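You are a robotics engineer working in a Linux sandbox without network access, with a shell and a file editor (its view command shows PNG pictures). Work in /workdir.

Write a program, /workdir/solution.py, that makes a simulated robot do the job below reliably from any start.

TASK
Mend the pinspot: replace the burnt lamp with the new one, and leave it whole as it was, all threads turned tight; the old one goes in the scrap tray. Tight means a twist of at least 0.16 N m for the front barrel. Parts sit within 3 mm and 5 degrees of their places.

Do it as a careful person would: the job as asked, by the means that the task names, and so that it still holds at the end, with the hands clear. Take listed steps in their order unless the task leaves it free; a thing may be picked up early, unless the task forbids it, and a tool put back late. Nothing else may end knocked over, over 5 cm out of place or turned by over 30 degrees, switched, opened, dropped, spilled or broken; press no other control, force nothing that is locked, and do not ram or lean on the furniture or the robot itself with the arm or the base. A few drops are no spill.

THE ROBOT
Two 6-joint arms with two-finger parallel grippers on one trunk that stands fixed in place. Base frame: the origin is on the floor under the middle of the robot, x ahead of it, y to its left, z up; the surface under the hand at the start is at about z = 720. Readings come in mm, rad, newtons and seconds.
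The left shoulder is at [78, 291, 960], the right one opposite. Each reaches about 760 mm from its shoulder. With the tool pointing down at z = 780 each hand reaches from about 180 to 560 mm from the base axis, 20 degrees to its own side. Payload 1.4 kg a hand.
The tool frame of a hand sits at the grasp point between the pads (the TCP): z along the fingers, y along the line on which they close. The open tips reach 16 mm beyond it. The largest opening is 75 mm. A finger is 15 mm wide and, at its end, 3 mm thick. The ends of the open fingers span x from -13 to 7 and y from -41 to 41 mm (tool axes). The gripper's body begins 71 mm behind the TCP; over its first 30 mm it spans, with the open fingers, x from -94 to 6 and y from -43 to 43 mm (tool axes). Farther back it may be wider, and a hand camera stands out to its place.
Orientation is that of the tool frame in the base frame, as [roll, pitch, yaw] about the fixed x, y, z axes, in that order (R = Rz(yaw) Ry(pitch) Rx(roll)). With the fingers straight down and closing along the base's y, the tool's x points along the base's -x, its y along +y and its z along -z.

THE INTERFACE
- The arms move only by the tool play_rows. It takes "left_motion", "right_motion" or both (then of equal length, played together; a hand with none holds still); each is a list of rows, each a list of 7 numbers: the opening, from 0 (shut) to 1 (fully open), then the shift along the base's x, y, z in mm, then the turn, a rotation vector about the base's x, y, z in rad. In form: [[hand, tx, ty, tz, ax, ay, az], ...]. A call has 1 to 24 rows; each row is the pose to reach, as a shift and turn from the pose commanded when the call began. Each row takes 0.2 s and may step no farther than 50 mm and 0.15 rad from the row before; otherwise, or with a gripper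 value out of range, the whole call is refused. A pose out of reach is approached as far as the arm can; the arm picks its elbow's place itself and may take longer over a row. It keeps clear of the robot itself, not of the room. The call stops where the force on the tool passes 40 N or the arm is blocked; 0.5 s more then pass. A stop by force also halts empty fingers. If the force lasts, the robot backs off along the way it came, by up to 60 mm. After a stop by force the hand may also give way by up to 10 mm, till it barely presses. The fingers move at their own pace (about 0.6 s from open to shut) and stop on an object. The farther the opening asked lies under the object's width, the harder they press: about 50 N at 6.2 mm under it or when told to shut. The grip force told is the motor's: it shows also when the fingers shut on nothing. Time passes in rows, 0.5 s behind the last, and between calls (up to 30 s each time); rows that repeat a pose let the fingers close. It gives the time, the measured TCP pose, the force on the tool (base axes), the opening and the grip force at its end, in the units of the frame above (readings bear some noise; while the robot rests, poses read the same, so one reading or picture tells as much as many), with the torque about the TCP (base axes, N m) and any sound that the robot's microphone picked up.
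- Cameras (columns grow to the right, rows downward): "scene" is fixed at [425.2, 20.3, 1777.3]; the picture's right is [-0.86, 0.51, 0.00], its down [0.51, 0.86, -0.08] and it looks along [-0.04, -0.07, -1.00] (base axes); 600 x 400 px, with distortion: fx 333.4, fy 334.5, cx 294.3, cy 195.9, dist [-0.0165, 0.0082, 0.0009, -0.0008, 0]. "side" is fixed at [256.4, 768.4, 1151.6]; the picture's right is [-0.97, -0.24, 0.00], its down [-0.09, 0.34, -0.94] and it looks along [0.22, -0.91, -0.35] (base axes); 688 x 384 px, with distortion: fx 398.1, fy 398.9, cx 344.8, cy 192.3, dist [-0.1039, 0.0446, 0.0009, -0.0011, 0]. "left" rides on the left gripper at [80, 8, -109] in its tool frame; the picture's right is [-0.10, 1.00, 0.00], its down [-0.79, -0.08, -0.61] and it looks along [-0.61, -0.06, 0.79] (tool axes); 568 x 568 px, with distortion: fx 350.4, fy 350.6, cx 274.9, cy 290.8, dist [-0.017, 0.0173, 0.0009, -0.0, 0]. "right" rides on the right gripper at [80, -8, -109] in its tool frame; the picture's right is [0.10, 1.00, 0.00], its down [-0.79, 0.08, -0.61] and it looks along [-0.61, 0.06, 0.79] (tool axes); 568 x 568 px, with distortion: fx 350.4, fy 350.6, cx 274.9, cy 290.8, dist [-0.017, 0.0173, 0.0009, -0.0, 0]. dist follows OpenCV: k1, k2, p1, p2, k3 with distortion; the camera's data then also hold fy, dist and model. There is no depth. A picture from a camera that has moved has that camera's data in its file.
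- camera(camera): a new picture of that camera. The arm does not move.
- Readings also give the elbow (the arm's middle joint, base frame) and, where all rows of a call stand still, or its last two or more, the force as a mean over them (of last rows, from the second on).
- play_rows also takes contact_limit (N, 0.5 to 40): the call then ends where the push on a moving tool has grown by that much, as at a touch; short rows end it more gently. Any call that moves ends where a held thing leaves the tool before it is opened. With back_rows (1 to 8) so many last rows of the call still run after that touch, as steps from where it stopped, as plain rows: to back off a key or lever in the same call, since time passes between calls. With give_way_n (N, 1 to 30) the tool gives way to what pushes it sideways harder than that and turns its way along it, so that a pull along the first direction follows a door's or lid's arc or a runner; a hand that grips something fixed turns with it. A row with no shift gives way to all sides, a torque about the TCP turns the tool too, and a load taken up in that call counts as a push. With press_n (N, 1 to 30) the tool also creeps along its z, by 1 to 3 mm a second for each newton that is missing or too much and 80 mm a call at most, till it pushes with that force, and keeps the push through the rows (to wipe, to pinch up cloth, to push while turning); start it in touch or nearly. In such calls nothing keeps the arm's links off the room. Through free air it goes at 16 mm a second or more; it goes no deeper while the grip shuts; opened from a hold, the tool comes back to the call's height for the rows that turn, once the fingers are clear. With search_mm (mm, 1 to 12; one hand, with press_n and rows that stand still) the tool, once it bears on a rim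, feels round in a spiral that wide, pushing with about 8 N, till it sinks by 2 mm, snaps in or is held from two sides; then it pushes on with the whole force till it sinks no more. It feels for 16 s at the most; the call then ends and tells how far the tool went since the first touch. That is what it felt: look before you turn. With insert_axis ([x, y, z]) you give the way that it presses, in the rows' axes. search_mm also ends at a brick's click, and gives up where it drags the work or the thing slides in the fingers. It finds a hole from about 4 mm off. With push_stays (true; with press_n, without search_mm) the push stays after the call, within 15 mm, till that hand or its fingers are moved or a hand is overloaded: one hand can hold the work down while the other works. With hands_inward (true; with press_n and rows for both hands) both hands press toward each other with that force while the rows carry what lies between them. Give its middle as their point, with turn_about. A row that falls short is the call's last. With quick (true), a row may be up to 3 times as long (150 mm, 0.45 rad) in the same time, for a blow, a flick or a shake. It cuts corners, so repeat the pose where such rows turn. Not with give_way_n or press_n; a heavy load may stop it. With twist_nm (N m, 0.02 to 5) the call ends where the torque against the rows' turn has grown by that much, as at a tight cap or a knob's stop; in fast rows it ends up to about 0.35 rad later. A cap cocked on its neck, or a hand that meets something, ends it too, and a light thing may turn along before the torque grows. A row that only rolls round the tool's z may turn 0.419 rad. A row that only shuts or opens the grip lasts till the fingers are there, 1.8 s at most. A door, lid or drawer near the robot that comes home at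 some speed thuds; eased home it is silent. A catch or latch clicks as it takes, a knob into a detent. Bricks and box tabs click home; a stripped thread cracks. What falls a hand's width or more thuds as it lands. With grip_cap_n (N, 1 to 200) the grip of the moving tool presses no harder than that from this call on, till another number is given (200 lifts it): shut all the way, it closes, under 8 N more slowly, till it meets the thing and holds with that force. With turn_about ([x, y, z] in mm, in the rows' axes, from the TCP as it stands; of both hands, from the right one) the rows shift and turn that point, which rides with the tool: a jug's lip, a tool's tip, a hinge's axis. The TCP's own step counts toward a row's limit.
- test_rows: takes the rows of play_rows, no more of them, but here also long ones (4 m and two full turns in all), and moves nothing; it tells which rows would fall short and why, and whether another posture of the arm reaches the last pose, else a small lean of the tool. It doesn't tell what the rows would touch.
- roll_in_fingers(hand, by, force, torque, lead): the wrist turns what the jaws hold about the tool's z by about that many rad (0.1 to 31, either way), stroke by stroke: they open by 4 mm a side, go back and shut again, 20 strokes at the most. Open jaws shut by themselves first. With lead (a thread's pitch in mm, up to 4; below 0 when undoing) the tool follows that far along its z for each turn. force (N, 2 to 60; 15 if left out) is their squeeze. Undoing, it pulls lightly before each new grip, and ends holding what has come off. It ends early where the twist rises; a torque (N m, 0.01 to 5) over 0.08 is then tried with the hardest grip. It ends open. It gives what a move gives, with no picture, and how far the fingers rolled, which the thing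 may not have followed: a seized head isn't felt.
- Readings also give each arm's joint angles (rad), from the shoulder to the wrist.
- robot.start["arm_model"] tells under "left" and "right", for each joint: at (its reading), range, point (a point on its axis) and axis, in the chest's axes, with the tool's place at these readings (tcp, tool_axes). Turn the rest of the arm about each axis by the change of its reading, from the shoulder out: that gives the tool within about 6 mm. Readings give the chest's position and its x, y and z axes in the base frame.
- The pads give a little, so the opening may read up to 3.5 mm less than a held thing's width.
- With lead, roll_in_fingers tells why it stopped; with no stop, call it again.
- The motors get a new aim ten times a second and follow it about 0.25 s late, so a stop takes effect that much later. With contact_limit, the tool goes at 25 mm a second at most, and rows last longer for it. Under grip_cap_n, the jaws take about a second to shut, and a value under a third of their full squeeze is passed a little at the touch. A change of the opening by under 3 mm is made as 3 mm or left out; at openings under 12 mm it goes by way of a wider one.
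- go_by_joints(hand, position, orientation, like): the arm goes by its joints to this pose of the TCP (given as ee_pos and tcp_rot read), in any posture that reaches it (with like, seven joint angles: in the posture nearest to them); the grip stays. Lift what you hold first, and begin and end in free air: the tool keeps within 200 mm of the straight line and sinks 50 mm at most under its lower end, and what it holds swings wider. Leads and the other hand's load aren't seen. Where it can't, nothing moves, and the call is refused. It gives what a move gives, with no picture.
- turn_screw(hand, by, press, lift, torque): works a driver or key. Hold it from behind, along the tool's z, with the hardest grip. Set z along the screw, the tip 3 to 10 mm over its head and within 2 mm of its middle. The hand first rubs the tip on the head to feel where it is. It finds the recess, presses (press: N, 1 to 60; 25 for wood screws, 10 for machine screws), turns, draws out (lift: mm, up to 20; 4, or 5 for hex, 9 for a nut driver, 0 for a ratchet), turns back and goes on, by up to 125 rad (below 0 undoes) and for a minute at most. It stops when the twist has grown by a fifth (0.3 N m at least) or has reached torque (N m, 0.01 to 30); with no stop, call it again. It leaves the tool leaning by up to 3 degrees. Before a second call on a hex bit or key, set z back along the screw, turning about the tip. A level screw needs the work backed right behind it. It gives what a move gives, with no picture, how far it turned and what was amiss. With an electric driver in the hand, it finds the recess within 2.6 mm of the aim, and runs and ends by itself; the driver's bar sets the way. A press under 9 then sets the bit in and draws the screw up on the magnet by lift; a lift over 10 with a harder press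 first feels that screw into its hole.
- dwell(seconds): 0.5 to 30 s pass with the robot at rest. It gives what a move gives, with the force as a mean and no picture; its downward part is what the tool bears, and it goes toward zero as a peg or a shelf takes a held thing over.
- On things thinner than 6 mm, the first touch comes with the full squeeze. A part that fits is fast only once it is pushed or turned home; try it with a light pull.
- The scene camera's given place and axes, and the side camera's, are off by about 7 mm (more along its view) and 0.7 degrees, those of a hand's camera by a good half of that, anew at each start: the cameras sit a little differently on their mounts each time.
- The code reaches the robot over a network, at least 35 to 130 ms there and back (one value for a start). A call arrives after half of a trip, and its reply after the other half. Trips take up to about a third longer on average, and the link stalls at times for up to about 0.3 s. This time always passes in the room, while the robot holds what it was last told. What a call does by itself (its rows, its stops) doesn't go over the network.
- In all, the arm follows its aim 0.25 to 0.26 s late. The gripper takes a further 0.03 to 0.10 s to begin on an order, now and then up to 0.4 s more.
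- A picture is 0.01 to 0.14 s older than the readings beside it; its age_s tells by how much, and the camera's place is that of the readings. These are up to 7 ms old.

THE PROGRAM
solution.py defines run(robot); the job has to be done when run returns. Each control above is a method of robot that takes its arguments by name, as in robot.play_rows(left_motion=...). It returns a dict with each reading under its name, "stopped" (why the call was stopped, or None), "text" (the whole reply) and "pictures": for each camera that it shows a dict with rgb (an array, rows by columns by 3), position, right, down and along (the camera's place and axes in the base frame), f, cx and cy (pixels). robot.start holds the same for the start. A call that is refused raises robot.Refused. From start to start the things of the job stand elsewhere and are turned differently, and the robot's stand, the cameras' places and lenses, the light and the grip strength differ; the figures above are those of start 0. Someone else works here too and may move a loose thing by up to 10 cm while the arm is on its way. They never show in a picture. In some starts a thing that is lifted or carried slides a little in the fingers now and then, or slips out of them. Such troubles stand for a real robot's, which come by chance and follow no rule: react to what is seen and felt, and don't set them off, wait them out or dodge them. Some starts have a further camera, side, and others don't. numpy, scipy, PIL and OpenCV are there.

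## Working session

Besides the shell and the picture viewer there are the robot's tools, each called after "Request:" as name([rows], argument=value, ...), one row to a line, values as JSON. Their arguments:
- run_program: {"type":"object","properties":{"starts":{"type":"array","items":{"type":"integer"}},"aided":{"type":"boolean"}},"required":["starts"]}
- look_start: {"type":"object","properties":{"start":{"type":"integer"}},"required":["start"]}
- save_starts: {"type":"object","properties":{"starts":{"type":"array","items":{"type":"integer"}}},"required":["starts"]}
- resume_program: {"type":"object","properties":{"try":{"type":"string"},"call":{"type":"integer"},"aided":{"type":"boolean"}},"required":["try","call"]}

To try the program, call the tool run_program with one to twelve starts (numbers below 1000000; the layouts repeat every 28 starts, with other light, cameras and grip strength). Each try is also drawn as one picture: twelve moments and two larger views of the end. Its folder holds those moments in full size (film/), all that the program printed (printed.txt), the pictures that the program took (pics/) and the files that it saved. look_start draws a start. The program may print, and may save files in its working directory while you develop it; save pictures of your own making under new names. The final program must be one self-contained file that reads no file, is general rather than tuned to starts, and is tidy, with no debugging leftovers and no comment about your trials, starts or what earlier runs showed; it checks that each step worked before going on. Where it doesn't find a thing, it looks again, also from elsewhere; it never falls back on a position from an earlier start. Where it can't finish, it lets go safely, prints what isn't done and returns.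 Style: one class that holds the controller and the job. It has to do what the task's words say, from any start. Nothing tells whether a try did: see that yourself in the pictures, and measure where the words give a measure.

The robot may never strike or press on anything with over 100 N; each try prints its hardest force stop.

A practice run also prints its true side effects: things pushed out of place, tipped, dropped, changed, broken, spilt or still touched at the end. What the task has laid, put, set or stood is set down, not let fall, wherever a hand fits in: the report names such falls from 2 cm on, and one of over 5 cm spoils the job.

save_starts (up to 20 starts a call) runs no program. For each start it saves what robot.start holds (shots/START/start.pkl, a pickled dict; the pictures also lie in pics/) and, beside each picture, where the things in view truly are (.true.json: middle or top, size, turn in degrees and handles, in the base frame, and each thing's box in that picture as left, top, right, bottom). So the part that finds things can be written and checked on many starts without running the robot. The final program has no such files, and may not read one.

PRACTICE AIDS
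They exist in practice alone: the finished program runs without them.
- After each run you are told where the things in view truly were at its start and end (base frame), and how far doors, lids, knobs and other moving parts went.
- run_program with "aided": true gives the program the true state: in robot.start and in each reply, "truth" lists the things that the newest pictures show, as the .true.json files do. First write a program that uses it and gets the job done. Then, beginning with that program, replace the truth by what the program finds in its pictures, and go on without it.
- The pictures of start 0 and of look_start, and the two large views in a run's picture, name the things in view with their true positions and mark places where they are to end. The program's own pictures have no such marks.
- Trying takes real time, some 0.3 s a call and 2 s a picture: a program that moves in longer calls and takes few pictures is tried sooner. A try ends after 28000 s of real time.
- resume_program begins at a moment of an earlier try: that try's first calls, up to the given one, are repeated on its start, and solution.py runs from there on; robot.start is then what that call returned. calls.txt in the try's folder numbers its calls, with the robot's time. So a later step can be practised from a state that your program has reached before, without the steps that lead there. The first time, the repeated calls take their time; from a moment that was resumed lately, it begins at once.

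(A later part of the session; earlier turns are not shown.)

```bash
cd /workdir; cat src/5_robot.py
```

```text
class PinspotRepair:
    """The controller for both arms, and the job."""

    def __init__(self, robot):
        self.robot = robot
        self.left, self.right = (self.make_arm(name, side) for name, side in (("left", 1), ("right", -1)))
        # seat: the height of its foot on the pinspot; proud: how far above that it may stop when lowered
        # waist: where it is gripped; bite: how far toward the fingertips; squeeze: with how many newtons
        # cant, short: its tilt (degrees) and its offset toward the arm as it enters
        self.barrel = Record(name="front barrel", profile=BARREL, colours=(DARK,), seat=60.0, proud=11,
                             waist=60, bite=0, squeeze=28, cant=-8, short=2.3)
        self.stack = Record(name="lens tube", profile=STACK, colours=(PALE, AMBER), seat=69.4, proud=3,
                            waist=31, bite=0, squeeze=22, cant=-6, short=2)
        self.burnt, self.lamp = (Record(name=name, profile=LAMP, colours=(PALE, DARK), seat=60.4, proud=8,
                                        waist=41, bite=5, squeeze=35, cant=14, short=1.5) for name in ("burnt lamp", "new lamp"))
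        self.parts = [self.burnt, self.lamp, self.stack, self.barrel]
        for part in self.parts:
            part.pose = None  # where it was last seen on the table
        self.fitted = [self.burnt, self.stack, self.barrel]
        self.pinspot = self.tray = self.block = None
        self.bare = np.zeros(CELLS.shape[:2], bool)  # where the table's top has been seen
        self.scrapped = self.tight = self.snapped = False
        self.read(robot.start)
        for arm in (self.left, self.right):
            arm.goal = arm.q

    def make_arm(self, name, side):
        start = self.robot.start
        model, chest = start["arm_model"][name], np.array(start["chest position"])
        points = np.array(model["point"])[JOINTS] + chest
        camera, p = make_view(start["pictures"][name]), np.array(start[name + "_ee_pos"])
        R = Rotation.from_euler("xyz", start[name + "_tcp_rot"]).as_matrix()
        mount = (camera.place - p) @ R, R.T @ camera.axes
        return Record(name=name, side=side, base=points[0], points=points, axes=unit(np.array(model["axis"])[JOINTS]),
                      rest=np.array(model["at"])[JOINTS], limits=np.array(model["range"])[JOINTS],
                      tcp=np.array(model["tcp"]) + chest, frame=Rotation.from_matrix(np.array(model["tool_axes"]).T).as_matrix(),
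                      offsets=np.zeros(6), shift=np.zeros(3), drawn=mount, mount=mount,
                      jaws=1.0, held=None, grasp=None, calibrated=False, retired=False)

    # ------------------------------------------------------------ moving
    # arm.goal is the posture in which the arm would rest, in free air, under its present command.

    def read(self, reply):
        self.reply = reply
        self.snapped |= "snap" in reply["text"].partition("heard:")[2]
        for arm in (self.left, self.right):
            R = Rotation.from_euler("xyz", reply[arm.name + "_tcp_rot"]).as_matrix()
            rough = np.array(reply[arm.name + "_joint angles"])[JOINTS]
            fine = inverse(arm, np.array(reply[arm.name + "_ee_pos"]), R, rough)
            arm.q = rough if fine is None else fine
            arm.p, arm.R = true_pose(arm, arm.q)
            arm.opening, arm.force, arm.torque = (np.array(reply[f"{arm.name}_{key}"]) for key in ("opening", "force", "ft_torque"))

    def play(self, arm, postures, hold=2, **options):
        p0, R0, _ = forward(arm, arm.goal)
        poses = [forward(arm, q) for q in postures]
        rows = [[arm.jaws, *(p - p0), *turn_of(R @ R0.T)] for p, R, _ in poses + poses[-1:] * hold]
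        self.read(self.robot.play_rows(**{arm.name + "_motion": np.array(rows).tolist()}, **options))
        arm.goal, arm.retired = postures[-1], False
        if self.reply["stopped"]:
            arm.goal = arm.q
            if "twist_nm" not in options:
                raise RuntimeError(f"the {arm.name} arm was {self.reply['stopped']}")

    def line(self, arm, p, R, q):
        """Postures along the straight way from posture q to this pose, or None."""
        p0, R0 = true_pose(arm, q)
        turn, way = turn_of(R @ R0.T), [q]
        for share in np.linspace(0, 1, 2 + int(max(norm(p - p0) / 15, norm(turn) / .08)))[1:]:
            way.append(posture(arm, p0 + share * (p - p0), rotation(share * turn) @ R0, way[-1], -.01))
            if way[-1] is None or abs(way[-1] - way[-2]).max() > .5:
                return None
        return way

    def follow(self, arm, way, pace=30, hold=2, **options):
        """Go along these postures at up to so many mm a row, gently at both ends of each call."""
        way, poses = np.array(way), [forward(arm, q) for q in way]
        rows = [max(norm(b[0] - a[0]) / pace, norm(turn_of(b[1] @ a[1].T)) / min(.13, pace / 100), abs(dq).max() / .14)
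                for a, b, dq in zip(poses, poses[1:], np.diff(way, axis=0))]
        marks = np.r_[0, np.cumsum(rows)] + 1e-9 * np.arange(len(way))
        calls = int(marks[-1] / 17) + 1
        share = marks[-1] / calls
        for call in range(calls):
            at = (call + eased(int(np.ceil(share + min(4, 1.5 * share))))) * share
            self.play(arm, list(np.array([np.interp(at, marks, angles) for angles in way.T]).T), hold * (call == calls - 1), **options)
            if self.reply["stopped"]:
                return

    def move(self, arm, p, R=None, pace=30, hold=2):
        way = self.line(arm, p, true_pose(arm, arm.goal)[1] if R is None else R, arm.goal)
        if way is None:
            raise RuntimeError(f"the {arm.name} arm does not reach {np.round(p)}")
        self.follow(arm, way, pace, hold)

    def settle(self, arm, p, R, within=.7, tries=5):
        """In free air, take out what friction and sag leave of a move."""
        for _ in range(tries):
            miss, tilt = p - arm.p, norm(turn_of(R @ arm.R.T))
            if norm(miss[:2]) < within and abs(miss[2]) < 1 + 1.5 * within and tilt < (.4 + within) * DEG:
                break
            arm.goal = arm.q
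            self.move(arm, p, R, 8)

    def push(self, arm, force, hold=3):
        """Lead the command by what the soft joints need to push this much harder."""
        J = forward(arm, arm.q)[2]
        lead = J[:3].T @ force / 1000 / np.array([80, 80, 80, 10, 10, 10])
        self.follow(arm, [arm.goal, arm.goal + lead], 8, hold)

    def relax(self, arm):
        """In touch with something, take the command back to where the hand is."""
        self.follow(arm, [arm.goal, arm.q], 10, 1)

    def set_jaws(self, arm, opening, squeeze=200):
        arm.jaws = opening / 75
        self.play(arm, [arm.goal], 0, grip_cap_n=squeeze)

    def heights(self, but=None):
        """How high the things on each cell of the table reach, with a little room round them."""
        unknown = ~self.bare & (CELLS[..., 0] > (self.pinspot.p[0] + 40 if self.pinspot else 700))
        high = np.clip(cv2.distanceTransform(unknown.astype(np.uint8), cv2.DIST_L2, 3) * CELL * 2 - 30, 0, 280)
        hulls = [round_hull(part.profile, part.pose.p, part.pose.R) for part in self.parts if part.pose and part is not but]
        for thing, size in ((self.pinspot, (60, 75, 13)), (self.block, (30, 30, 18))):
            if thing:
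                hulls.append(thing.p + lattice(thing.R, size, size))
        if self.pinspot:
            hulls.append(self.pinspot.p + KNOBS @ self.pinspot.R.T)
            hulls += [round_hull(profile, self.pinspot.p, self.pinspot.R) for profile in (HOUSING, SOCKET)]
            hulls += [round_hull(part.profile, *self.seat_of(part)) for part in self.fitted if part is not but]
        hulls.sort(key=lambda hull: hull[:, 2].max())
        if self.tray:  # its walls, then the floor between them
            hulls[:0] = [self.tray.p + lattice(self.tray.R, size, size) for size in ((78, 58, 32), (68, 48, 4))]
        for hull in hulls:
            corners = cv2.convexHull(np.round(cell_of(hull)).astype(np.int32))
            cv2.fillConvexPoly(high, corners, hull[:, 2].max() - TABLE)
        return high

    def room(self, arm, poses, high, opening=None, margin=15, loaded=True):
        """The least height of the hand, and of what it holds, over whatever lies within the margin."""
        points = hand_points(arm.opening if opening is None else opening)
        if arm.held and loaded:
            points = np.vstack([points, round_hull(arm.held.profile, arm.grasp.p, arm.grasp.R)])
        size = 2 * int(margin / CELL) + 1
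        high = cv2.dilate(high, cv2.getStructuringElement(cv2.MORPH_ELLIPSE, (size, size)))
        points = np.vstack([p + points @ R.T for p, R in poses])
        return (points[:, 2] - TABLE - pick(high, cell_of(points))).min()

    def route(self, arm, p, R, high):
        """A clear way to the pose: straight, or else up, across and down."""
        here, turned = true_pose(arm, arm.goal)
        end = posture(arm, p, R)
        if end is None:
            return None
        for height in (0, 830, 880, 930, 960, 1000):
            if 0 < height < min(here[2], p[2]):
                continue
            over = [np.r_[place[:2], max(place[2], height)] for place in (here, p)]
            up, down = self.line(arm, over[0], turned, arm.goal), self.line(arm, over[1], R, end)
            if up is None or down is None:
                continue
            for across in (self.line(arm, over[1], R, up[-1]), list(np.linspace(up[-1], down[-1], 30))):
                if across and abs(across[-1] - down[-1]).max() < .05:
                    poses = [true_pose(arm, q) for q in across]
                    ends = [true_pose(arm, q) for q in down]
                    if self.room(arm, poses, high) > 15 and self.room(arm, ends, high, margin=3) > 0:
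                        return up + across + down[::-1]
        return None

    def travel(self, arm, p, R, hold=3):
        arm.goal = arm.q
        way = self.route(arm, p, R, self.heights())
        if way is None:
            raise RuntimeError(f"the {arm.name} arm has no clear way to {np.round(p)}")
        self.follow(arm, way, 24 if arm.held else 34, hold)

    def retire(self, arm):
        if not arm.retired:
            self.travel(arm, np.array([235, 400 * arm.side, 950]), leaning(.4 * arm.side, 10 * DEG), 0)
            arm.retired = True

    def use(self, arm):
        self.retire(self.left if arm is self.right else self.right)
        return arm

    def radial(self, arm, place):
        return heading(place - arm.base)

    def seat_of(self, part):
        return self.pinspot.p + self.pinspot.R[:, 2] * part.seat, self.pinspot.R

    # ------------------------------------------------------------ looking

    def aim_view(self, arm, view):
        """Give the view the camera's true place, as far as it is known, and mask the hand in it."""
        view.tool = p, R = true_pose(arm, view.q)
        view.place, view.axes = p + R @ arm.mount[0], R @ arm.mount[1]
        view.blind = shadow(view, [p + hull @ R.T for hull in fingers(view.opening) + [PALM]], 4)
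        return view

    def look(self, arm):
        view = make_view(self.robot.camera(camera=arm.name)["pictures"][arm.name])
        R = view.axes @ arm.drawn[1].T
        q = inverse(arm, view.place - R @ arm.drawn[0], R, arm.q)
        view.q, view.opening = arm.q if q is None else q, arm.opening
        return self.aim_view(arm, view)

    def look_at(self, arm, place, distance, azimuth, slopes=(20, 35, 5, 50)):
        """Look at a place from about this far, with the first lean of the tool that can get there."""
        high = self.heights()
        arm.goal = arm.q
        for slope in slopes:
            for turn in (0, .4, -.4):
                R = leaning(azimuth + turn, slope * DEG)
                p = place - R @ (arm.mount[0] + unit(np.array([-.42, 0, .91])) * distance)
                if self.route(arm, p, R, high):
                    self.travel(arm, p, R)
                    return self.look(arm)
        return None

    def survey(self, arm):
        """Views of the arm's half of the table, one after the other."""
        for x, y in ((430, 130), (380, 330), (560, 300), (580, 80), (420, -60), (400, 500), (260, 200)):
            place = np.array([x, y * arm.side, TABLE])
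            view = self.look_at(arm, place, 390, self.radial(arm, place) / 2, (10, 25, 40))
            if view:
                yield view

    def chart(self, view):
        self.bare |= cv2.morphologyEx(np.uint8(from_above(view) == WOOD), cv2.MORPH_OPEN, np.ones((6, 6))) > 0

    # ------------------------------------------------------------ calibrating

    def calibrate_camera(self, arm):
        """Find where the camera truly sits, from the fingers' edges at three openings."""
        place, axes = arm.drawn
        sightings = []
        for opening, turn in ((75, 0), (0, .2), (38, -.2), (75, .4)):
            arm.jaws = opening / 75
            self.travel(arm, np.array([300, 300 * arm.side, 930]), leaning(turn, 5 * DEG))
            view = self.look(arm)
            view.place, view.axes, view.blind = place, axes, np.zeros_like(view.blind)
            sightings.append((view, finger_edges(arm.opening, place)))
        starts = [best_shift(view, model, place, np.eye(3), lattice(axes, (9, 9, 9), (1.5, 1.5, 3)))[0] for view, model in sightings]
        fit = max((fit_pose(sightings, place + shift, np.eye(3), trust(3, .25), (6, 4, 3, 2, 2), (place, np.eye(3)))
                   for shift in starts), key=lambda fit: fit.score)
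        if fit.score < .5:
            raise RuntimeError(f"the {arm.name} camera does not show its fingers")
        arm.mount = (place + (place - fit.p) @ fit.R, fit.R.T @ axes)
        return fit

    def fit_pinspot(self, view, guess, doubt, calibrated=True):
        """The pinspot's pose in this view, within some mm of the guess, or None."""
        model = pinspot_edges(self.fitted[-1] if self.fitted else None)
        p, R = np.r_[guess.p[:2], TABLE], rotation(UP * heading(guess.R[:, 0]))
        frame = np.eye(3) if calibrated else view.axes
        p = p + best_shift(view, model, p, R, lattice(frame, (doubt, doubt, 0), (1.5, 1.5, 1)))[0]
        if calibrated:
            fit = fit_pose([(view, model)], p, R, trust([doubt, doubt, 1.5], [.5, .5, 4]), (8, 5, 3, 2, 2))
        else:
            fit = fit_pose([(view, model)], p, R, trust(doubt, 4), (10, 10, 7, 7, 5, 3, 2, 2))
        return fit if fit.score > .55 and fit.count > 60 else None

    def search_pinspot(self, view):
        fits = [self.fit_pinspot(view, Record(p=guess.p, R=guess.R @ rotation(UP * turn)), 15, False)
                for guess in find_rectangles(from_above(view, TABLE + 12), DARK, (60, 75), 2) for turn in (0, np.pi)]
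        return max((fit for fit in fits if fit and fit.count > 80), key=lambda fit: fit.count, default=None)

    def solve_joints(self, arm, sightings, anchor=None):
        """The joints' offsets and the base's shift that make all the sightings of the pinspot agree."""
        spread = np.r_[np.array([2, .5, .5, 2.5, 2.5, 3]) * DEG, 40, 40, 15]
        start = anchor or sightings[-1][1]

        def misfit(x):
            arm.offsets, arm.shift = np.split(x[:9] * spread, [6])
            self.pinspot = Record(p=np.r_[start.p[:2] + x[9:11], TABLE], R=rotation(UP * (heading(start.R[:, 0]) + x[11] * DEG)))
            gaps = [x[:9], x[9:] * (10 if anchor else 0.003)]
            for view, fit in sightings:
                p, R = true_pose(arm, view.q)
                turn = R @ arm.mount[1] @ view.axes.T
                seen = p + R @ arm.mount[0] + turn @ (fit.p - view.place)
                gaps.append(fit.weights @ np.r_[seen - self.pinspot.p, turn_of(turn @ fit.R @ self.pinspot.R.T)])
            return np.concatenate(gaps)

        for view, fit in sightings:
            lever = np.block([[np.eye(3), cross(np.eye(3), fit.p - view.place).T], [np.zeros((3, 3)), np.eye(3)]])
            noise = np.linalg.inv(fit.information + trust(50, 20)) + lever @ np.linalg.inv(trust(.5, .12)) @ lever.T
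            fit.weights = np.linalg.cholesky(np.linalg.inv(noise)).T
        best = least_squares(misfit, np.r_[np.r_[arm.offsets, arm.shift] / spread, 0, 0, 0], loss="soft_l1", max_nfev=15)
        gaps = misfit(best.x)[12:].reshape(-1, 6)
        self.read(self.reply)
        return np.sqrt(np.mean(gaps ** 2, 1))

    def find_pinspot(self, arm):
        for view in self.survey(arm):
            fit = self.search_pinspot(view)
            if fit:
                return Record(p=sight(view, project(view, fit.p), TABLE), R=rotation(UP * heading(fit.R[:, 0])))
        raise RuntimeError("the pinspot is nowhere in sight")

    def calibrate_joints(self, arm):
        """Look at the pinspot from all round, and fit the arm's errors to what is seen."""
        anchor, sightings = self.pinspot, []
        self.pinspot = anchor or self.find_pinspot(arm)
        stations = ((0, 20, 110, 190), (45, 12, 100, 180), (50, 32, 85, 135), (0, 48, 90, 125), (-50, 32, 85, 135),
                    (-45, 12, 100, 180), (0, 28, 15, 200), (25, 35, 110, 160), (-25, 35, 110, 160))
        for turn, lean, back, height in stations * 2:
            azimuth = self.radial(arm, self.pinspot.p) + turn * DEG
            p, R = self.pinspot.p - level(azimuth) * back + UP * height, leaning(azimuth, lean * DEG)
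            if not self.route(arm, p, R, self.heights()):
                continue
            self.travel(arm, p, R)
            view = self.look(arm)
            fit = self.fit_pinspot(view, self.pinspot, 24, False) or self.search_pinspot(view)
            if fit:
                sightings.append((view, fit))
                while (misfits := self.solve_joints(arm, sightings)).max() > 5 and len(sightings) > 1:
                    sightings.pop(0)  # the pinspot was moved, or mistaken
            if len(sightings) == 7:
                break
        if len(sightings) < 5:
            self.pinspot = None
            raise RuntimeError(f"the {arm.name} arm's sightings of the pinspot do not agree")
        if anchor and norm(anchor.p - self.pinspot.p) < 40:
            self.solve_joints(arm, sightings, anchor)
        for view, _ in sightings:
            self.chart(self.aim_view(arm, view))
        return misfits
```

```bash
cd /workdir; sed -n 1,260p src/6_job.py
```

```text
    # ------------------------------------------------------------ keeping track of things

    def held_pose(self, arm, tool=None):
        p, R = tool or (arm.p, arm.R)
        return p + R @ arm.grasp.p, R @ arm.grasp.R

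    def past_load(self, arm, view):
        """The view, less what the held part hides."""
        return masked(view, round_pieces(arm.held.profile, *self.held_pose(arm, view.tool))) if arm.held else view

    def sight_pinspot(self, arm, view):
        view = self.past_load(arm, view)
        fit = self.fit_pinspot(view, self.pinspot, 6) or self.search_pinspot(view)
        if not fit:
            raise RuntimeError("the pinspot is not where it was")
        self.pinspot = fit

    def sight_seated(self, view, part, doubt=1, height=3):
        """Fit a part that sits on the pinspot; its rise is how far it stands proud of its seat."""
        p, R = self.seat_of(part)
        model = round_edges(part.profile, 17 if part.profile is LAMP else 0)
        shift = best_shift(view, model, p, R, lattice(R, (2 * doubt, 2 * doubt, 2 * height), (1, 1, 1)))[0]
        fit = fit_pose([(view, model)], p + shift, R, trust([doubt, doubt, height], .5, R), (5, 3, 2, 2), (p, R))
        fit.rise = (fit.p - p) @ R[:, 2]
        return fit

    def sight_grasp(self, arm, view):
        """See how the part truly sits in the fingers: it may slide between the pads and swing about them."""
        p, R = view.tool
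        model, (foot, axes) = round_edges(arm.held.profile), self.held_pose(arm, view.tool)
        prior, fits = trust([8, .7, 8], [.8, 8, .8], R), []
        for swung in (0, 8, -8, 16, -16, 26, -26):
            turn = rotation(R[:, 1] * swung * DEG)
            start = p + turn @ (foot - p)
            if fits:
                start = start + best_shift(view, model, start, turn @ axes, lattice(R, (14, 0, 14), (1, 1, 1)))[0]
            fits.append(fit_pose([(view, model)], start, turn @ axes, prior))
            if fits[0].score > .6:
                break
        fit = max(fits, key=lambda fit: fit.score)
        if fit.score < .35:
            raise RuntimeError(f"the {arm.held.name} is not seen in the fingers")
        arm.grasp = Record(p=(fit.p - p) @ R, R=R.T @ fit.R)
        return fit

    def sight_loose(self, view, part, guess=None):
        """Find a part on the table: where it is guessed to be, or near there, or anywhere in the view."""
        where = cv2.dilate(np.uint8(self.bare), np.ones((15, 15))) * (self.heights(part) < 10)
        if guess:
            shift = best_shift(view, round_edges(part.profile), guess.p, guess.R, lattice(np.eye(3), (6, 6, 0), (1, 1, 1)))[0]
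            fit = fit_resting([view], part, guess.p + shift, guess.R)
            if fit.score > .6 and fit.count > 50:
                return fit
            where = where * (norm(CELLS - guess.p[:2]) < 140)
        return find_round(view, part, where)

    def sight_tray(self, view):
        for guess in find_rectangles(from_above(view, TABLE + 28), RED, (75, 55), 1):
            corners = guess.p + lattice(guess.R, (70, 50, 0), (70, 50, 1)) + UP * 18
            if guess.score > .6 and pick(~view.blind, project(view, corners), False).sum() > 6:
                self.tray = guess
                return True
        return False

    def search(self, arm, part):
        """Look all over the table for a part, and make sure of it from near by."""
        for view in self.survey(arm):
            self.chart(view)
            guess = self.sight_loose(view, part)
            for turn in (0, .7) if guess else ():
                view = self.look_at(arm, guess.p, 240, self.radial(arm, guess.p) + turn * arm.side, (5, 20, 35))
                fit = view and self.sight_loose(view, part, guess)
                if fit:
                    self.chart(view)
                    self.block = find_block(view) or self.block
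                    part.pose = fit
                    return
        raise RuntimeError(f"the {part.name} is nowhere in sight")

    # ------------------------------------------------------------ taking and laying

    def grips(self, arm, part, p, R):
        """Ways to take a part, best first, as azimuth, lean, height on the part and opening."""
        radial, width = self.radial(arm, p), 2 * part.profile[:, 0].max()
        if R[2, 2] > .9:
            leans = (25, 32, 40) if part.profile is not LAMP else (45, 35, 55)
            return [(radial + turn * DEG, lean * DEG, part.waist, min(width + 24, 75))
                    for lean in leans for turn in (0, 20, -20, 40, -40, 60, -60)]
        return [(heading(R[:, 2]), lean * DEG, part.waist, width + room) for room in (18, 11) for lean in (-28, -22, -16)]

    def rough_grips(self, part, R):
        """Ways to take a lying lamp only to lay it elsewhere."""
        return [(heading(R[:, 2]) + turn, lean * DEG, height, 2 * radius + room)
                for room in (18, 11) for height, radius in ((41, 17), (10, 8)) for lean in (0, 15, -15, 30) for turn in (0, np.pi)]

    def plan_grip(self, arm, part, p, R, grips):
        """The first of the grips that is within reach and leaves the hand room."""
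        high = self.heights(part)
        for azimuth, lean, height, opening in grips:
            axes, waist = leaning(azimuth, lean), p + R[:, 2] * height
            place = waist - axes @ [-2, 0, part.bite]
            place = place + UP * max(0, 3 - self.room(arm, [(place, axes)], 0 * high, opening))
            poses = [(place - axes[:, 2] * back, axes) for back in (0, 15, 30, 60)]
            if all(posture(arm, *pose, margin=.06) is not None for pose in (poses[0], poses[-1], (place + UP * 30, axes))) \
                    and self.room(arm, poses, high, opening, 3) > 1:
                return Record(p=place, R=axes, before=poses[-1][0], opening=opening,
                              width=2 * np.interp(height, part.profile[1:-1, 1], part.profile[1:-1, 0]))
        return None

    def close_on(self, arm, part, width):
        self.set_jaws(arm, 0, part.squeeze)
        if not -4.5 < arm.opening - width < 2.5:
            raise RuntimeError(f"the fingers did not close on the {part.name}")

    def take(self, arm, part):
        """Go to a part on the pinspot or on the table, look at it once more, and grip it."""
        seen = False
        for _ in range(4):
            p, R = self.seat_of(part) if part in self.fitted else (part.pose.p, part.pose.R)
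            grip = self.plan_grip(arm, part, p, R, self.grips(arm, part, p, R))
            fit_to_use = bool(grip)
            if not grip and part.profile is LAMP and R[2, 2] < .9:
                grip = self.plan_grip(arm, part, p, R, self.rough_grips(part, R))
            if not grip:
                raise RuntimeError(f"the {arm.name} hand finds no way to grip the {part.name}")
            if seen and norm(grip.before - arm.p) < 25 and norm(turn_of(grip.R @ arm.R.T)) < .25:
                break
            arm.jaws = 1.0
            self.travel(arm, grip.before, grip.R)
            view, seen = self.look(arm), True
            if part in self.fitted:
                self.sight_pinspot(arm, view)
            else:
                self.block = find_block(view) or self.block
                part.pose = self.sight_loose(view, part, part.pose)
                if not part.pose:
                    raise RuntimeError(f"the {part.name} is not where it was")
        else:
            raise RuntimeError(f"the {part.name} does not keep its place")
        arm.goal, arm.jaws = arm.q, grip.opening / 75
        self.move(arm, grip.p - grip.R[:, 2] * 35, grip.R, 12)
        self.settle(arm, grip.p - grip.R[:, 2] * 35, grip.R, 1.5)
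        self.move(arm, grip.p, grip.R, 8)
        self.settle(arm, grip.p, grip.R, 1, 2)
        self.close_on(arm, part, grip.width)
        axes = arm.R.T @ R
        axes = swing(axes[:, 2], unit(axes[:, 2] * [1, 0, 1])) @ axes
        arm.held, arm.grasp = part, Record(p=(p - arm.p) @ arm.R * [1, 0, 1], R=axes)
        return fit_to_use

    def holding(self, arm, p, azimuth, tilt=0, up=UP):
        """The tool's pose that has the held part's foot at p and its top tilted toward the azimuth."""
        axis = arm.grasp.R[:, 2]
        R = leaning(azimuth, np.arctan2(-axis[0], -axis[2]) - tilt)
        R = swing(R @ axis, up * np.cos(tilt) + level(azimuth) * np.sin(tilt)) @ R
        return p - R @ arm.grasp.p, R

    def let_go(self, arm):
        """Open the fingers and draw them back."""
        self.relax(arm)
        self.set_jaws(arm, min(arm.opening + 18, 75))
        arm.held, arm.goal = None, arm.q
        self.move(arm, arm.p - arm.R[:, 2] * 30 + UP * 25, pace=12)

    def free_spots(self, arm):
        """Places on the arm's side of the pinspot with bare table round them, best first."""
        free = self.bare & (self.heights() == 0)
        room = cv2.distanceTransform(free.astype(np.uint8), cv2.DIST_L2, 5) * CELL
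        aside, ahead = (CELLS[..., 1] - self.pinspot.p[1]) * arm.side, norm(CELLS - arm.base[:2])
        merit = np.minimum(room, 85) - .1 * norm(CELLS - self.pinspot.p[:2]) - .15 * abs(ahead - 400) + .3 * np.minimum(aside - 60, 0)
        return [np.r_[CELLS[i], TABLE] for i in peaks(np.where(room > 42, merit, -999), -999, 12, 40)]

    def set_down(self, arm, places):
        """Set the held part down at the first of these places, azimuths and tilts that the hand can get to."""
        part, high = arm.held, self.heights(arm.held)

        def pose(place, azimuth, tilt, height):
            R = rotation(UP * azimuth) @ rotation(Y * tilt)
            middle = R[:, 2] * part.profile[-1, 1] / 2
            foot = place + np.r_[-middle[:2], height - round_hull(part.profile, 0, R)[:, 2].min()]
            return self.holding(arm, foot, azimuth, tilt)

        arm.goal = arm.q
        for target in places:
            p, R = pose(*target, 0)
            if posture(arm, p, R, margin=.08) is not None and self.room(arm, [(p, R)], high, arm.opening + 18, 9, False) > 2 \
                    and self.route(arm, *pose(*target, 40), high):
                break
        else:
            raise RuntimeError(f"there is no place to set the {part.name} down")
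        self.travel(arm, *pose(*target, 40))
        self.check_hold(arm)
        self.sight_grasp(arm, self.look(arm))
        self.move(arm, *pose(*target, 8), 10)
        arm.goal = arm.q
        self.move(arm, *pose(*target, -6), 4)
        place, azimuth, tilt = target
        part.pose = Record(p=np.r_[self.held_pose(arm)[0][:2], place[2] + abs(np.sin(tilt)) * part.profile[1, 0]],
                           R=rotation(UP * azimuth) @ rotation(Y * tilt))
        self.let_go(arm)

    def check_hold(self, arm):
        if arm.opening < 10:
            raise RuntimeError(f"the {arm.held.name} slipped out of the fingers")

    def park(self, arm):
        """Stand the held part on the table."""
        part = arm.held
        self.set_down(arm, [(spot, self.radial(arm, spot) + turn * DEG, 0) for spot in self.free_spots(arm) for turn in (0, 25, -25, 50, -50)])
        part.pose = self.sight_loose(self.look(arm), part, part.pose)

    # ------------------------------------------------------------ work on the pinspot

    def foot_height(self, arm):
        return (self.held_pose(arm)[0] - self.pinspot.p) @ self.pinspot.R[:, 2]

    def on_axis(self, arm, height, azimuth, aside=0, tilt=0):
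        up = self.pinspot.R[:, 2]
        return self.holding(arm, self.pinspot.p + aside + up * height, azimuth, tilt, up)

    def azimuths(self, arm, heights):
        """The run of azimuths, about the arm's own, over which it can hold the part at these heights on the pinspot."""
        radial, high, run = self.radial(arm, self.pinspot.p), self.heights(), []
        for azimuth in radial + np.arange(-65, 66, 5) * DEG:
            poses = [self.on_axis(arm, height, azimuth) for height in heights]
            if all(posture(arm, *pose, margin=.1) is not None for pose in poses):
                run.append(azimuth)
            elif run and azimuth > radial:
                break
            else:
                run = []
        if not run:
            raise RuntimeError(f"the {arm.name} arm does not reach the pinspot")
        return run

    def azimuth(self, arm):
        radial = self.radial(arm, arm.p)
        return radial + wrap(heading(cross(arm.R[:, 1], UP)) - radial)

    def sweep(self, arm, start, end, height, rise=0, **options):
        """Swing the hand round the pinspot's axis."""
        way = [arm.goal]
        for share in np.linspace(0, 1, 2 + int(abs(end - start) / .1)):
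            way.append(posture(arm, *self.on_axis(arm, height + share * rise, start + share * (end - start)), way[-1], -.05))
        if any(q is None for q in way):
            raise RuntimeError(f"the {arm.name} arm does not reach round the pinspot")
        self.follow(arm, way, **options)

    def stroke(self, arm, start, end, lead, **options):
        """Open the fingers, swing to the start, grip the barrel again and turn it to the end."""
        self.relax(arm)
        self.set_jaws(arm, 75)
        arm.held, arm.goal = None, arm.q
        self.sweep(arm, self.azimuth(arm), start, self.barrel.seat + 2)
        self.settle(arm, *self.on_axis(arm, self.barrel.seat + 2, start), 1.2, 1)
        self.close_on(arm, self.barrel, 2 * BARREL[2, 0])
        arm.held = self.barrel
        self.sweep(arm, start, end, self.foot_height(arm) + lead / 2, lead / 2, **options)
```

```bash
cd /workdir; sed -n 260,500p src/6_job.py; cat dv.py
```

```text
    def comes_up(self, arm, lift):
        """Pull by asking for so many mm of lift. Does the part follow?"""
        before = self.foot_height(arm)
        self.move(arm, arm.p + UP * lift, pace=10)
        self.say('  pull', round(self.foot_height(arm) - before, 1), arm.force, arm.opening)
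        return self.foot_height(arm) > before + 4

    def unscrew(self, arm):
        run = self.azimuths(arm, (self.barrel.seat, self.barrel.seat + 20))
        self.tight = False
        for _ in range(int(10 * np.pi / max(run[-1] - run[0], 1))):
            self.stroke(arm, run[0], run[-1], 4)
            if self.comes_up(arm, 25):
                return
        raise RuntimeError("the front barrel does not come off")

    def tighten(self, arm):
        """Twist the barrel on by degrees. Does it hold against three times the twist that counts as tight?"""
        self.set_jaws(arm, 0, 40)
        start, height = self.azimuth(arm), self.foot_height(arm)
        for step in range(7):
            self.sweep(arm, start - step * 1.2 * DEG, start - (step + 1) * 1.2 * DEG, height, hold=3)
            self.say('  tighten', round((start - self.azimuth(arm)) / DEG, 1), arm.torque * 100, arm.opening)
            if arm.torque[2] > 3 * TIGHT:
                return True
        return False

    def screw_on(self, arm):
        self.take(arm, self.barrel)
        run = self.azimuths(arm, (self.barrel.seat - 4, self.barrel.seat + 8))
        for _ in range(int(11 * np.pi / max(run[-1] - run[0], 1))):
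            self.stroke(arm, run[-1], run[0], -6, twist_nm=.25)
            self.say('  stroke', arm.force, arm.torque * 100, arm.opening, self.reply['stopped'])
            if self.reply["stopped"] and self.tighten(arm):
                self.let_go(arm)
                self.tight = True
                return
        raise RuntimeError("the front barrel does not come tight")

    def unplug(self, arm):
        before = self.foot_height(arm)
        for _ in range(10):
            self.push(arm, 3 * UP)
            self.say('  unplug', round(self.foot_height(arm) - before, 1), arm.force, arm.opening)
            self.check_hold(arm)
            if self.foot_height(arm) > before + 5:
                if arm.force[2] > -8:
                    return
                break
        self.relax(arm)
        raise RuntimeError("the burnt lamp does not come out")

    def plug_in(self, arm):
        """Press the lamp home, and try it with a light pull."""
        self.snapped = False
        for _ in range(7):
            self.push(arm, -4 * UP)
            self.say('  plug', round(self.foot_height(arm), 1), arm.force, arm.opening, self.snapped)
            if self.snapped:
                break
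        self.relax(arm)
        if self.comes_up(arm, 12):
            raise RuntimeError("the new lamp does not snap in")

    def lift_off(self, arm):
        """Draw the held part straight up until its foot clears what it covers."""
        self.fitted.pop()
        clear = self.entry() + 14
        run = self.azimuths(arm, (arm.held.seat, clear + 10))
        start, height = self.azimuth(arm), self.foot_height(arm) + 4
        end = np.clip(start, run[0], run[-1])
        arm.goal = arm.q
        self.sweep(arm, start, end, height, 4)
        self.move(arm, *self.on_axis(arm, max(clear, height + 4), end), 8)
        self.check_hold(arm)

    def entry(self):
        """The height of the pinspot as it stands."""
        return max([SOCKET_TOP] + [part.seat + part.profile[-1, 1] for part in self.fitted])

    def line_up(self, arm, doubt):
        """Look how the held part and the pinspot truly stand."""
        view = self.look(arm)
        self.check_hold(arm)
        g = self.sight_grasp(arm, view)
        if arm.held is self.barrel:  # it hides most of the plate
            fit = self.sight_seated(self.past_load(arm, view), self.stack, doubt, doubt / 5)
            if fit.score < .5:
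                raise RuntimeError("the lens tube is not where it was")
            self.pinspot.p = fit.p - self.pinspot.R[:, 2] * self.stack.seat
            self.say('  stack', round(fit.score, 2), round(fit.rise, 1))
        else:
            self.sight_pinspot(arm, view)
        self.say('  line up', self.held_pose(arm)[0] - self.pinspot.p, 'grasp', round(g.score, 2), arm.grasp.p, arm.grasp.R[:, 2] / DEG, 'pin', round(self.pinspot.score, 2), self.pinspot.count, self.pinspot.p, self.pinspot.R[:2, 2] / DEG)

    def enter(self, arm):
        """Start the held part over or into its place. It goes in canted, so that its rim guides it like a chamfer."""
        part, entry = arm.held, self.entry()
        run = self.azimuths(arm, (part.seat, entry + 28))
        azimuth = run[len(run) // 2]
        self.travel(arm, *self.on_axis(arm, entry + 28, azimuth))
        self.line_up(arm, 5)
        for short in (1, 1.7, .3, 1, 2.3):
            arm.goal = arm.q
            self.move(arm, *self.on_axis(arm, entry + 14, azimuth), 8)
            self.line_up(arm, 1)
            aside, cant = -level(azimuth) * short * part.short, part.cant * DEG
            self.settle(arm, *self.on_axis(arm, entry + 7, azimuth, aside, cant), .6)
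            arm.goal = arm.q
            self.say('  before', self.held_pose(arm)[0] - self.pinspot.p - aside - UP * entry)
            self.move(arm, *self.on_axis(arm, entry - 10, azimuth, aside, cant), 4)
            self.say('  canted', self.held_pose(arm)[0] - self.pinspot.p - UP * entry, arm.force)
            self.move(arm, *self.on_axis(arm, entry - 13, azimuth), 4)
            self.say('  straight', self.held_pose(arm)[0] - self.pinspot.p - UP * entry, arm.force)
            self.check_hold(arm)
            if self.foot_height(arm) < entry - 4:
                return
            self.relax(arm)
        raise RuntimeError(f"the {part.name} does not go into its place")

    def slide_down(self, arm, proud):
        """Lower the part until it bears, no more than this proud of its seat, feeling round where it catches."""
        azimuth, seat, caught = self.azimuth(arm), arm.held.seat, 0
        while caught < 4:
            before = self.foot_height(arm)
            p, R = self.on_axis(arm, max(before - 16, seat + proud - 14), azimuth)
            if caught:
                self.play(arm, [posture(arm, p + level(4 * np.pi * s + caught) * np.sin(np.pi * s) * (1 + caught), R, arm.q, -.05)
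                                for s in np.linspace(0, 1, 22)])
            else:
                self.move(arm, p, R, 6, 1)
            self.say('  slide', caught, self.held_pose(arm)[0] - self.pinspot.p - UP * seat, arm.force)
            self.check_hold(arm)
            caught = caught + 1 if before - self.foot_height(arm) < 2 else 0
            if caught and self.foot_height(arm) < seat + proud:
                return
        raise RuntimeError(f"the {arm.held.name} sticks on its way down")

    # ------------------------------------------------------------ the job

    def prepare(self, arm):
        """Calibrate the arm and chart its half of the table."""
        self.calibrate_camera(arm)
        m = self.calibrate_joints(arm)
        for _, view in zip(range(4), self.survey(arm)):
            self.chart(view)
            self.sight_tray(view)
            self.block = find_block(view) or self.block
        arm.calibrated = True
        self.say(arm.name, 'ready', arm.offsets / DEG, m, self.pinspot.p)

    def remove(self, arm, part):
        self.take(arm, part)
        if part is self.barrel:
            self.unscrew(arm)
        elif part.profile is LAMP:
            self.unplug(arm)
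        self.lift_off(arm)

    def fetch(self, arm, part):
        """Take a part up from the table. Does the hand hold it so that it can fit it?"""
        if not part.pose:
            self.search(arm, part)
        fit_to_use = self.take(arm, part)
        part.pose = None
        self.move(arm, arm.p + UP * 35, pace=10)
        self.check_hold(arm)
        return fit_to_use

    def lay_lamp(self, arm):
        """Lay the lamp down again, in the open and turned so that it can be taken the right way."""
        part, axis = arm.held, self.held_pose(arm)[1][:, 2]
        flipped = axis @ level(self.azimuth(arm)) < 0
        places = [(spot, self.radial(arm, spot) + turn * DEG) for spot in self.free_spots(arm) for turn in (-75, 75, -60, 60, -90, 90)]
        good = [(spot, toward + np.pi * flipped, LAMP_LIES * (-1 if flipped else 1)) for spot, toward in places
                if self.plan_grip(arm, part, *(pose := (spot + UP * 8 - level(toward) * 22, rotation(UP * toward) @ rotation(Y * LAMP_LIES))), self.grips(arm, part, *pose)[:1])]
        self.set_down(arm, good)

    def scrap(self, arm):
        for distance in (300, 380):
            view = self.tray and self.look_at(arm, self.tray.p, distance, self.radial(arm, self.tray.p), (5, 20, 35))
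            if view and self.sight_tray(self.past_load(arm, view)):
                break
        else:
            if not any(self.sight_tray(self.past_load(arm, view)) for view in self.survey(arm)):
                raise RuntimeError("the scrap tray is nowhere in sight")
        radial = self.radial(arm, self.tray.p)
        self.set_down(arm, [(self.tray.p + UP * 4 - level(radial + turn * DEG) * back, radial + turn * DEG, tilt)
                            for tilt in (LAMP_LIES, 60 * DEG, 45 * DEG, 0) for back in (0, 12) for turn in (0, 30, -30, 60, -60, 85, -85)])
        self.scrapped, self.burnt.pose = True, None

    def install(self, arm):
        part = arm.held
        self.enter(arm)
        self.slide_down(arm, part.proud)
        if part is self.lamp:
            self.plug_in(arm)
        self.let_go(arm)
        self.fitted.append(part)
        view = self.look(arm)
        self.sight_pinspot(arm, view)
        fit = self.sight_seated(view, part)
        self.say('  seated', round(fit.score, 2), fit.count, round(fit.rise, 1))

    def advance(self):
        """Do the next thing that the state of the work calls for. Returns False when all is done."""
        for arm in (self.left, self.right):
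            if not arm.calibrated:
                self.prepare(self.use(arm))
                if arm is self.left:
                    self.search(arm, self.lamp)
                return True
        if self.right.held is self.burnt:
            self.scrap(self.right)
        elif self.burnt in self.fitted:
            if self.right.held:
                self.park(self.right)
            else:
                self.remove(self.use(self.right), self.fitted[-1])
        elif len(self.fitted) < 3:
            part = (self.lamp, self.stack, self.barrel)[len(self.fitted)]
            arm = self.use(self.left if part is self.lamp else self.right)
            if arm.held:
                self.install(arm)
            elif not self.fetch(arm, part):
                self.lay_lamp(arm)
        elif not self.tight:
            self.screw_on(self.use(self.right))
        else:
            self.retire(self.right)
            return False
        return True
"""dev helpers"""
import pickle,json,glob
from core import *
from PIL import Image
np.set_printoptions(precision=2,suppress=True,linewidth=170)
def canvas(v,s=2,gamma=.7): return cv2.resize(((np.clip(v.rgb,0,255)/255.)**gamma*255).astype(np.uint8),None,fx=s,fy=s,interpolation=cv2.INTER_CUBIC)
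def dots(im,us,col=(0,255,0),s=2):
    for u in us:
        if abs(u).max()<5000: cv2.circle(im,(int(round((u[0]+.5)*s-.5)),int(round((u[1]+.5)*s-.5))),1,col,-1)
def overlay(v,items,s=2,size=None,pad=15,rot=True):
    """items: (model,p,R)"""
    im=canvas(v,s); U=[]
    for m,p,R in items:
        P,u,n,k=image_edges(v,m,p,R)
        if not len(u): continue
        d,ok=find_edges(v,u,n,k,2); ok&=abs(d)<1
        dots(im,u[ok],(0,255,0),s); dots(im,u[~ok],(255,0,0),s); U.append(u)
    if U and size:
        U=np.vstack(U); c=(U.min(0)+U.max(0))/2; w=max((U.max(0)-U.min(0)).max()/2+pad,30)
        M=np.array([[size/(2*w*s),0,size/2-c[0]*size/(2*w)],[0,size/(2*w*s),size/2-c[1]*size/(2*w)]])
        im=cv2.warpAffine(im,M,(size,size),flags=cv2.INTER_AREA)
    elif size: im=cv2.resize(im,(size,size),interpolation=cv2.INTER_AREA)
    return im[::-1,::-1] if rot else im
def sheet(ims,cols,f='/workdir/v/a.png'):
    H=max(i.shape[0] for i in ims);W=max(i.shape[1] for i in ims); cols=min(cols,len(ims))
    o=np.zeros((H*((len(ims)+cols-1)//cols),W*cols,3),np.uint8)
    for k,i in enumerate(ims): o[k//cols*H:k//cols*H+i.shape[0],k%cols*W:k%cols*W+i.shape[1]]=i
    Image.fromarray(o).save(f)
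def loadpic(f):
    j=json.load(open(f.replace('.png','.json'))); j['rgb']=np.array(Image.open(f).convert('RGB')); return j

def loadview(f):
    d=pickle.load(open(f,'rb')); v=make_view(d['pic']); v.rgb=d['pic']['rgb']; v.place,v.axes,v.q,v.opening=d['place'],d['axes'],d['q'],d['opening']
    p,R=d['tool']; v.blind=shadow(v,[p+h@R.T for h in fingers(v.opening)+[PALM]],4); v.d=d; v.tool=(p,R); v.name=f.split('/')[-1][:3]
    return v
def views(run): return [loadview(f) for f in sorted(glob.glob(f'/workdir/runs/{run}/views/*.pkl'))]
def label(im,t):
    im=np.ascontiguousarray(im); cv2.putText(im,str(t),(4,16),0,.5,(255,255,0),1,cv2.LINE_AA); return im
PAL=np.array([[0,0,0],[170,130,70],[50,50,90],[255,255,255],[255,200,0],[255,0,0]],np.uint8)
def crop(im,u,w,size,s=1):
    M=np.array([[size/(2*w*s),0,size/2-u[0]*size/(2*w)],[0,size/(2*w*s),size/2-u[1]*size/(2*w)]])
    return cv2.warpAffine(im,M,(size,size),flags=cv2.INTER_LINEAR)[::-1,::-1]
def where(v,name):
    T=v.d['truth']; c=np.array(T[name]['centre'],float)
    if v.d['pinspot'] and 'pinspot body' in T: c[:2]+=v.d['pinspot'].p[:2]-np.array(T['pinspot body']['centre'][:2])
    return c
```

```bash
cd /workdir; ls runs | tail -8; ls runs/030_start0; cat runs/030_start0/log.txt | cut -c1-220 | tail -150
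```

```text
026_start0
027_start0
028_start0
029_start0
030_start0
030_start1
030_start19
030_start4
calls.txt
film
film.png
log.txt
pics
printed.txt
solution.py
state_156.pkl
state_164.pkl
state_173.pkl
state_181.pkl
state_194.pkl
state_207.pkl
state_216.pkl
state_236.pkl
state_244.pkl
state_262.pkl
state_270.pkl
state_37.pkl
state_68.pkl
views
[33 t57 c6] left ready [ 0.1  0.3  0.  -4.7 -2.  -2.3] [0.9 1.3 1.8 2.  1.5 1.3 1.4] [422.   20.8 720. ]
[37 t64 c7] state ['burnt lamp', 'lens tube', 'front barrel'] held [None, None] scrapped False tight False
[68 t119 c12] right ready [-1.1 -0.1 -0.1 -1.8  1.3  3.7] [1.1 1.  0.9 1.2 1.  1.9 0.8] [422.   20.8 720. ]
[68 t119 c12] state ['burnt lamp', 'lens tube', 'front barrel'] held [None, None] scrapped False tight False
[85 t152 c13]   pull 0.5 [-5.9 -2.8 -9.7] 54.0
[94 t174 c13]   pull 1.0 [-2.8  0.  -8.6] 55.2
[103 t196 c13]   pull 0.9 [-3.  -1.3 -9. ] 55.2
[111 t216 c13]   pull 0.9 [ -5.2  -2.2 -10.3] 54.0
[119 t237 c13]   pull 1.1 [-2.7 -0.4 -8.9] 55.4
[128 t259 c13]   pull 0.7 [-2.3  0.7 -6.9] 55.0
[137 t281 c13]   pull 0.6 [-1.3  1.3 -8.2] 54.0
[145 t302 c13]   pull 0.9 [-2.3  0.4 -8.2] 55.2
[154 t323 c14]   pull 11.8 [ 0.   0.5 -1.3] 55.6
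[156 t328 c14] state ['burnt lamp', 'lens tube'] held [None, 'front barrel'] scrapped False tight False
[164 t344 c14] state ['burnt lamp', 'lens tube'] held [None, None] scrapped False tight False
[173 t362 c15] state ['burnt lamp'] held [None, 'lens tube'] scrapped False tight False
[181 t378 c15] state ['burnt lamp'] held [None, None] scrapped False tight False
[189 t393 c15]   unplug 0.5 [-1.1 -1.5 -4. ] 33.2
[190 t395 c15]   unplug 1.1 [-1.4 -0.6 -3.6] 33.2
[191 t398 c15]   unplug 2.0 [-0.7 -0.8 -6.1] 33.2
     192 ['heard: pop'] ['heard']
[192 t400 c15]   unplug 77.3 [ 0.9  0.3 -0.1] 33.2
[194 t404 c15] state [] held [None, 'burnt lamp'] scrapped False tight False
[207 t432 c17] state [] held [None, None] scrapped True tight False
[216 t452 c17] state [] held ['new lamp', None] scrapped True tight False
[219 t460 c18]   line up [  1.4   0.3 103. ] grasp 0.83 [24.5 -1.3 37. ] [-39.3   1.7 -41.7] pin 0.85 99 [420.6  18.3 720.4] [ 0.3 -0.2]
[221 t462 c18]   line up [ 2.9 -3.8 92.3] grasp 0.79 [24.  -1.3 37.8] [-38.7   1.9 -42.2] pin 0.88 106 [420.6  18.3 720.6] [ 0.2 -0.3]
[223 t466 c18]   before [ 0.4 -0.3  6.5]
[224 t468 c18]   canted [ 0.5 -0.1 -6.1] [0.4 1.  1.1]
[225 t471 c18]   straight [  0.9  -1.6 -13.1] [ 2.1 -1.  -0.2]
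[226 t473 c18]   slide 0 [ 1.1 -1.8  1.5] [-2.6  2.7  4.6]
[227 t476 c18]   plug 60.2 [-3.2  3.1  8.5] 33.4 False
[228 t478 c18]   plug 59.6 [-3.3  0.9 10.9] 33.4 False
[229 t481 c18]   plug 58.7 [-1.9  3.4 16.5] 33.4 False
     230 ['heard: snap'] ['heard']
[230 t484 c18]   plug 57.4 [-4.1  3.6 19.4] 33.2 True
[232 t490 c18]   pull -0.2 [-0.2 -0.4 -4.7] 33.2
[236 t495 c18]   seated 0.64 49 0.4
[236 t495 c18] state ['new lamp'] held [None, None] scrapped True tight False
[244 t514 c18] state ['new lamp'] held [None, 'lens tube'] scrapped True tight False
[246 t519 c19]   line up [  3.4  -5.9 138.4] grasp 0.91 [14.   0.1 26.1] [-24.8   0.  -51.7] pin 0.84 100 [419.1  20.5 720.4] [0. 0.]
[248 t521 c19]   line up [ -1.2   2.7 123.5] grasp 0.8 [14.1  0.2 26. ] [-24.8  -0.  -51.7] pin 0.86 108 [419.1  20.3 720.4] [-0.   0.1]
[253 t528 c19]   before [-0.1 -0.   9.7]
[254 t531 c19]   canted [ 0.2  0.2 -7.4] [-0.1 -0.5 -0.6]
[255 t533 c19]   straight [  0.6   0.3 -12.1] [-1.9 -1.7 -1.1]
[256 t536 c19]   slide 0 [ 0.8  0.  12.2] [-0.7 -1.5 -0.6]
[257 t538 c19]   slide 0 [ 1.3  0.5 -0. ] [1.  0.8 3.2]
[258 t539 c19]   slide 0 [ 1.7  0.2 -0.1] [-0.1  0.2  4.6]
[262 t544 c19]   seated 0.56 83 -1.3
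[262 t544 c19] state ['new lamp', 'lens tube'] held [None, None] scrapped True tight False
[270 t560 c19] state ['new lamp', 'lens tube'] held [None, 'front barrel'] scrapped True tight False
[272 t565 c20]   stack 0.68 0.6
[272 t565 c20]   line up [  2.9   0.3 168.4] grasp 0.71 [25.2  0.  54.8] [-23.9   0.3 -52.1] pin 0.88 98 [420.   20.7 720.9] [0.1 0.1]
[274 t567 c20]   stack 0.58 0.0
[274 t567 c20]   line up [  2.    1.1 154. ] grasp 0.69 [25.2 -0.  54.7] [-23.8   0.3 -52.1] pin 0.88 98 [419.   20.1 721. ] [0.1 0.1]
[279 t575 c20]   before [ 0.4 -0.5  7.3]
[280 t577 c20]   canted [-0.6  0.3 -3.3] [-0.5 -0.3 -0.2]
[281 t580 c20]   straight [ 1.5  2.2 -7.9] [-1.3 -1.5 -1.6]
[282 t582 c20]   slide 0 [ 1.8  2.8 63.2] [3.1 2.7 2.7]
[283 t583 c20]   slide 0 [ 3.9  3.5 63.1] [4.8 3.7 5.6]
[284 t588 c20]   slide 1 [ 3.9  3.7 62.8] [-0.5 -0.5  2. ]
[285 t594 c20]   slide 2 [ 4.4  3.7 62.7] [ 1.3 -0.2  3.4]
[286 t599 c20]   slide 3 [ 4.3  4.2 62.6] [ 0.5 -0.2  3. ]
Traceback (most recent call last):
  File "solution.py", line 5, in run
    try: Job(Spy(robot)).go()
         ~~~~~~~~~~~~~~~~~~^^
  File "/workdir/wrap.py", line 28, in go
    more=s.advance(); k+=1
  File "/workdir/core.py", line 1340, in advance
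    self.install(arm)
    ~~~~~~~~~~~~^^^^^
  File "/workdir/core.py", line 1311, in install
    self.slide_down(arm, part.proud)
    ~~~~~~~~~~~~~~~^^^^^^^^^^^^^^^^^
  File "/workdir/core.py", line 1253, in slide_down
    raise RuntimeError(f"the {arm.held.name} sticks on its way down")
RuntimeError: the front barrel sticks on its way down
```

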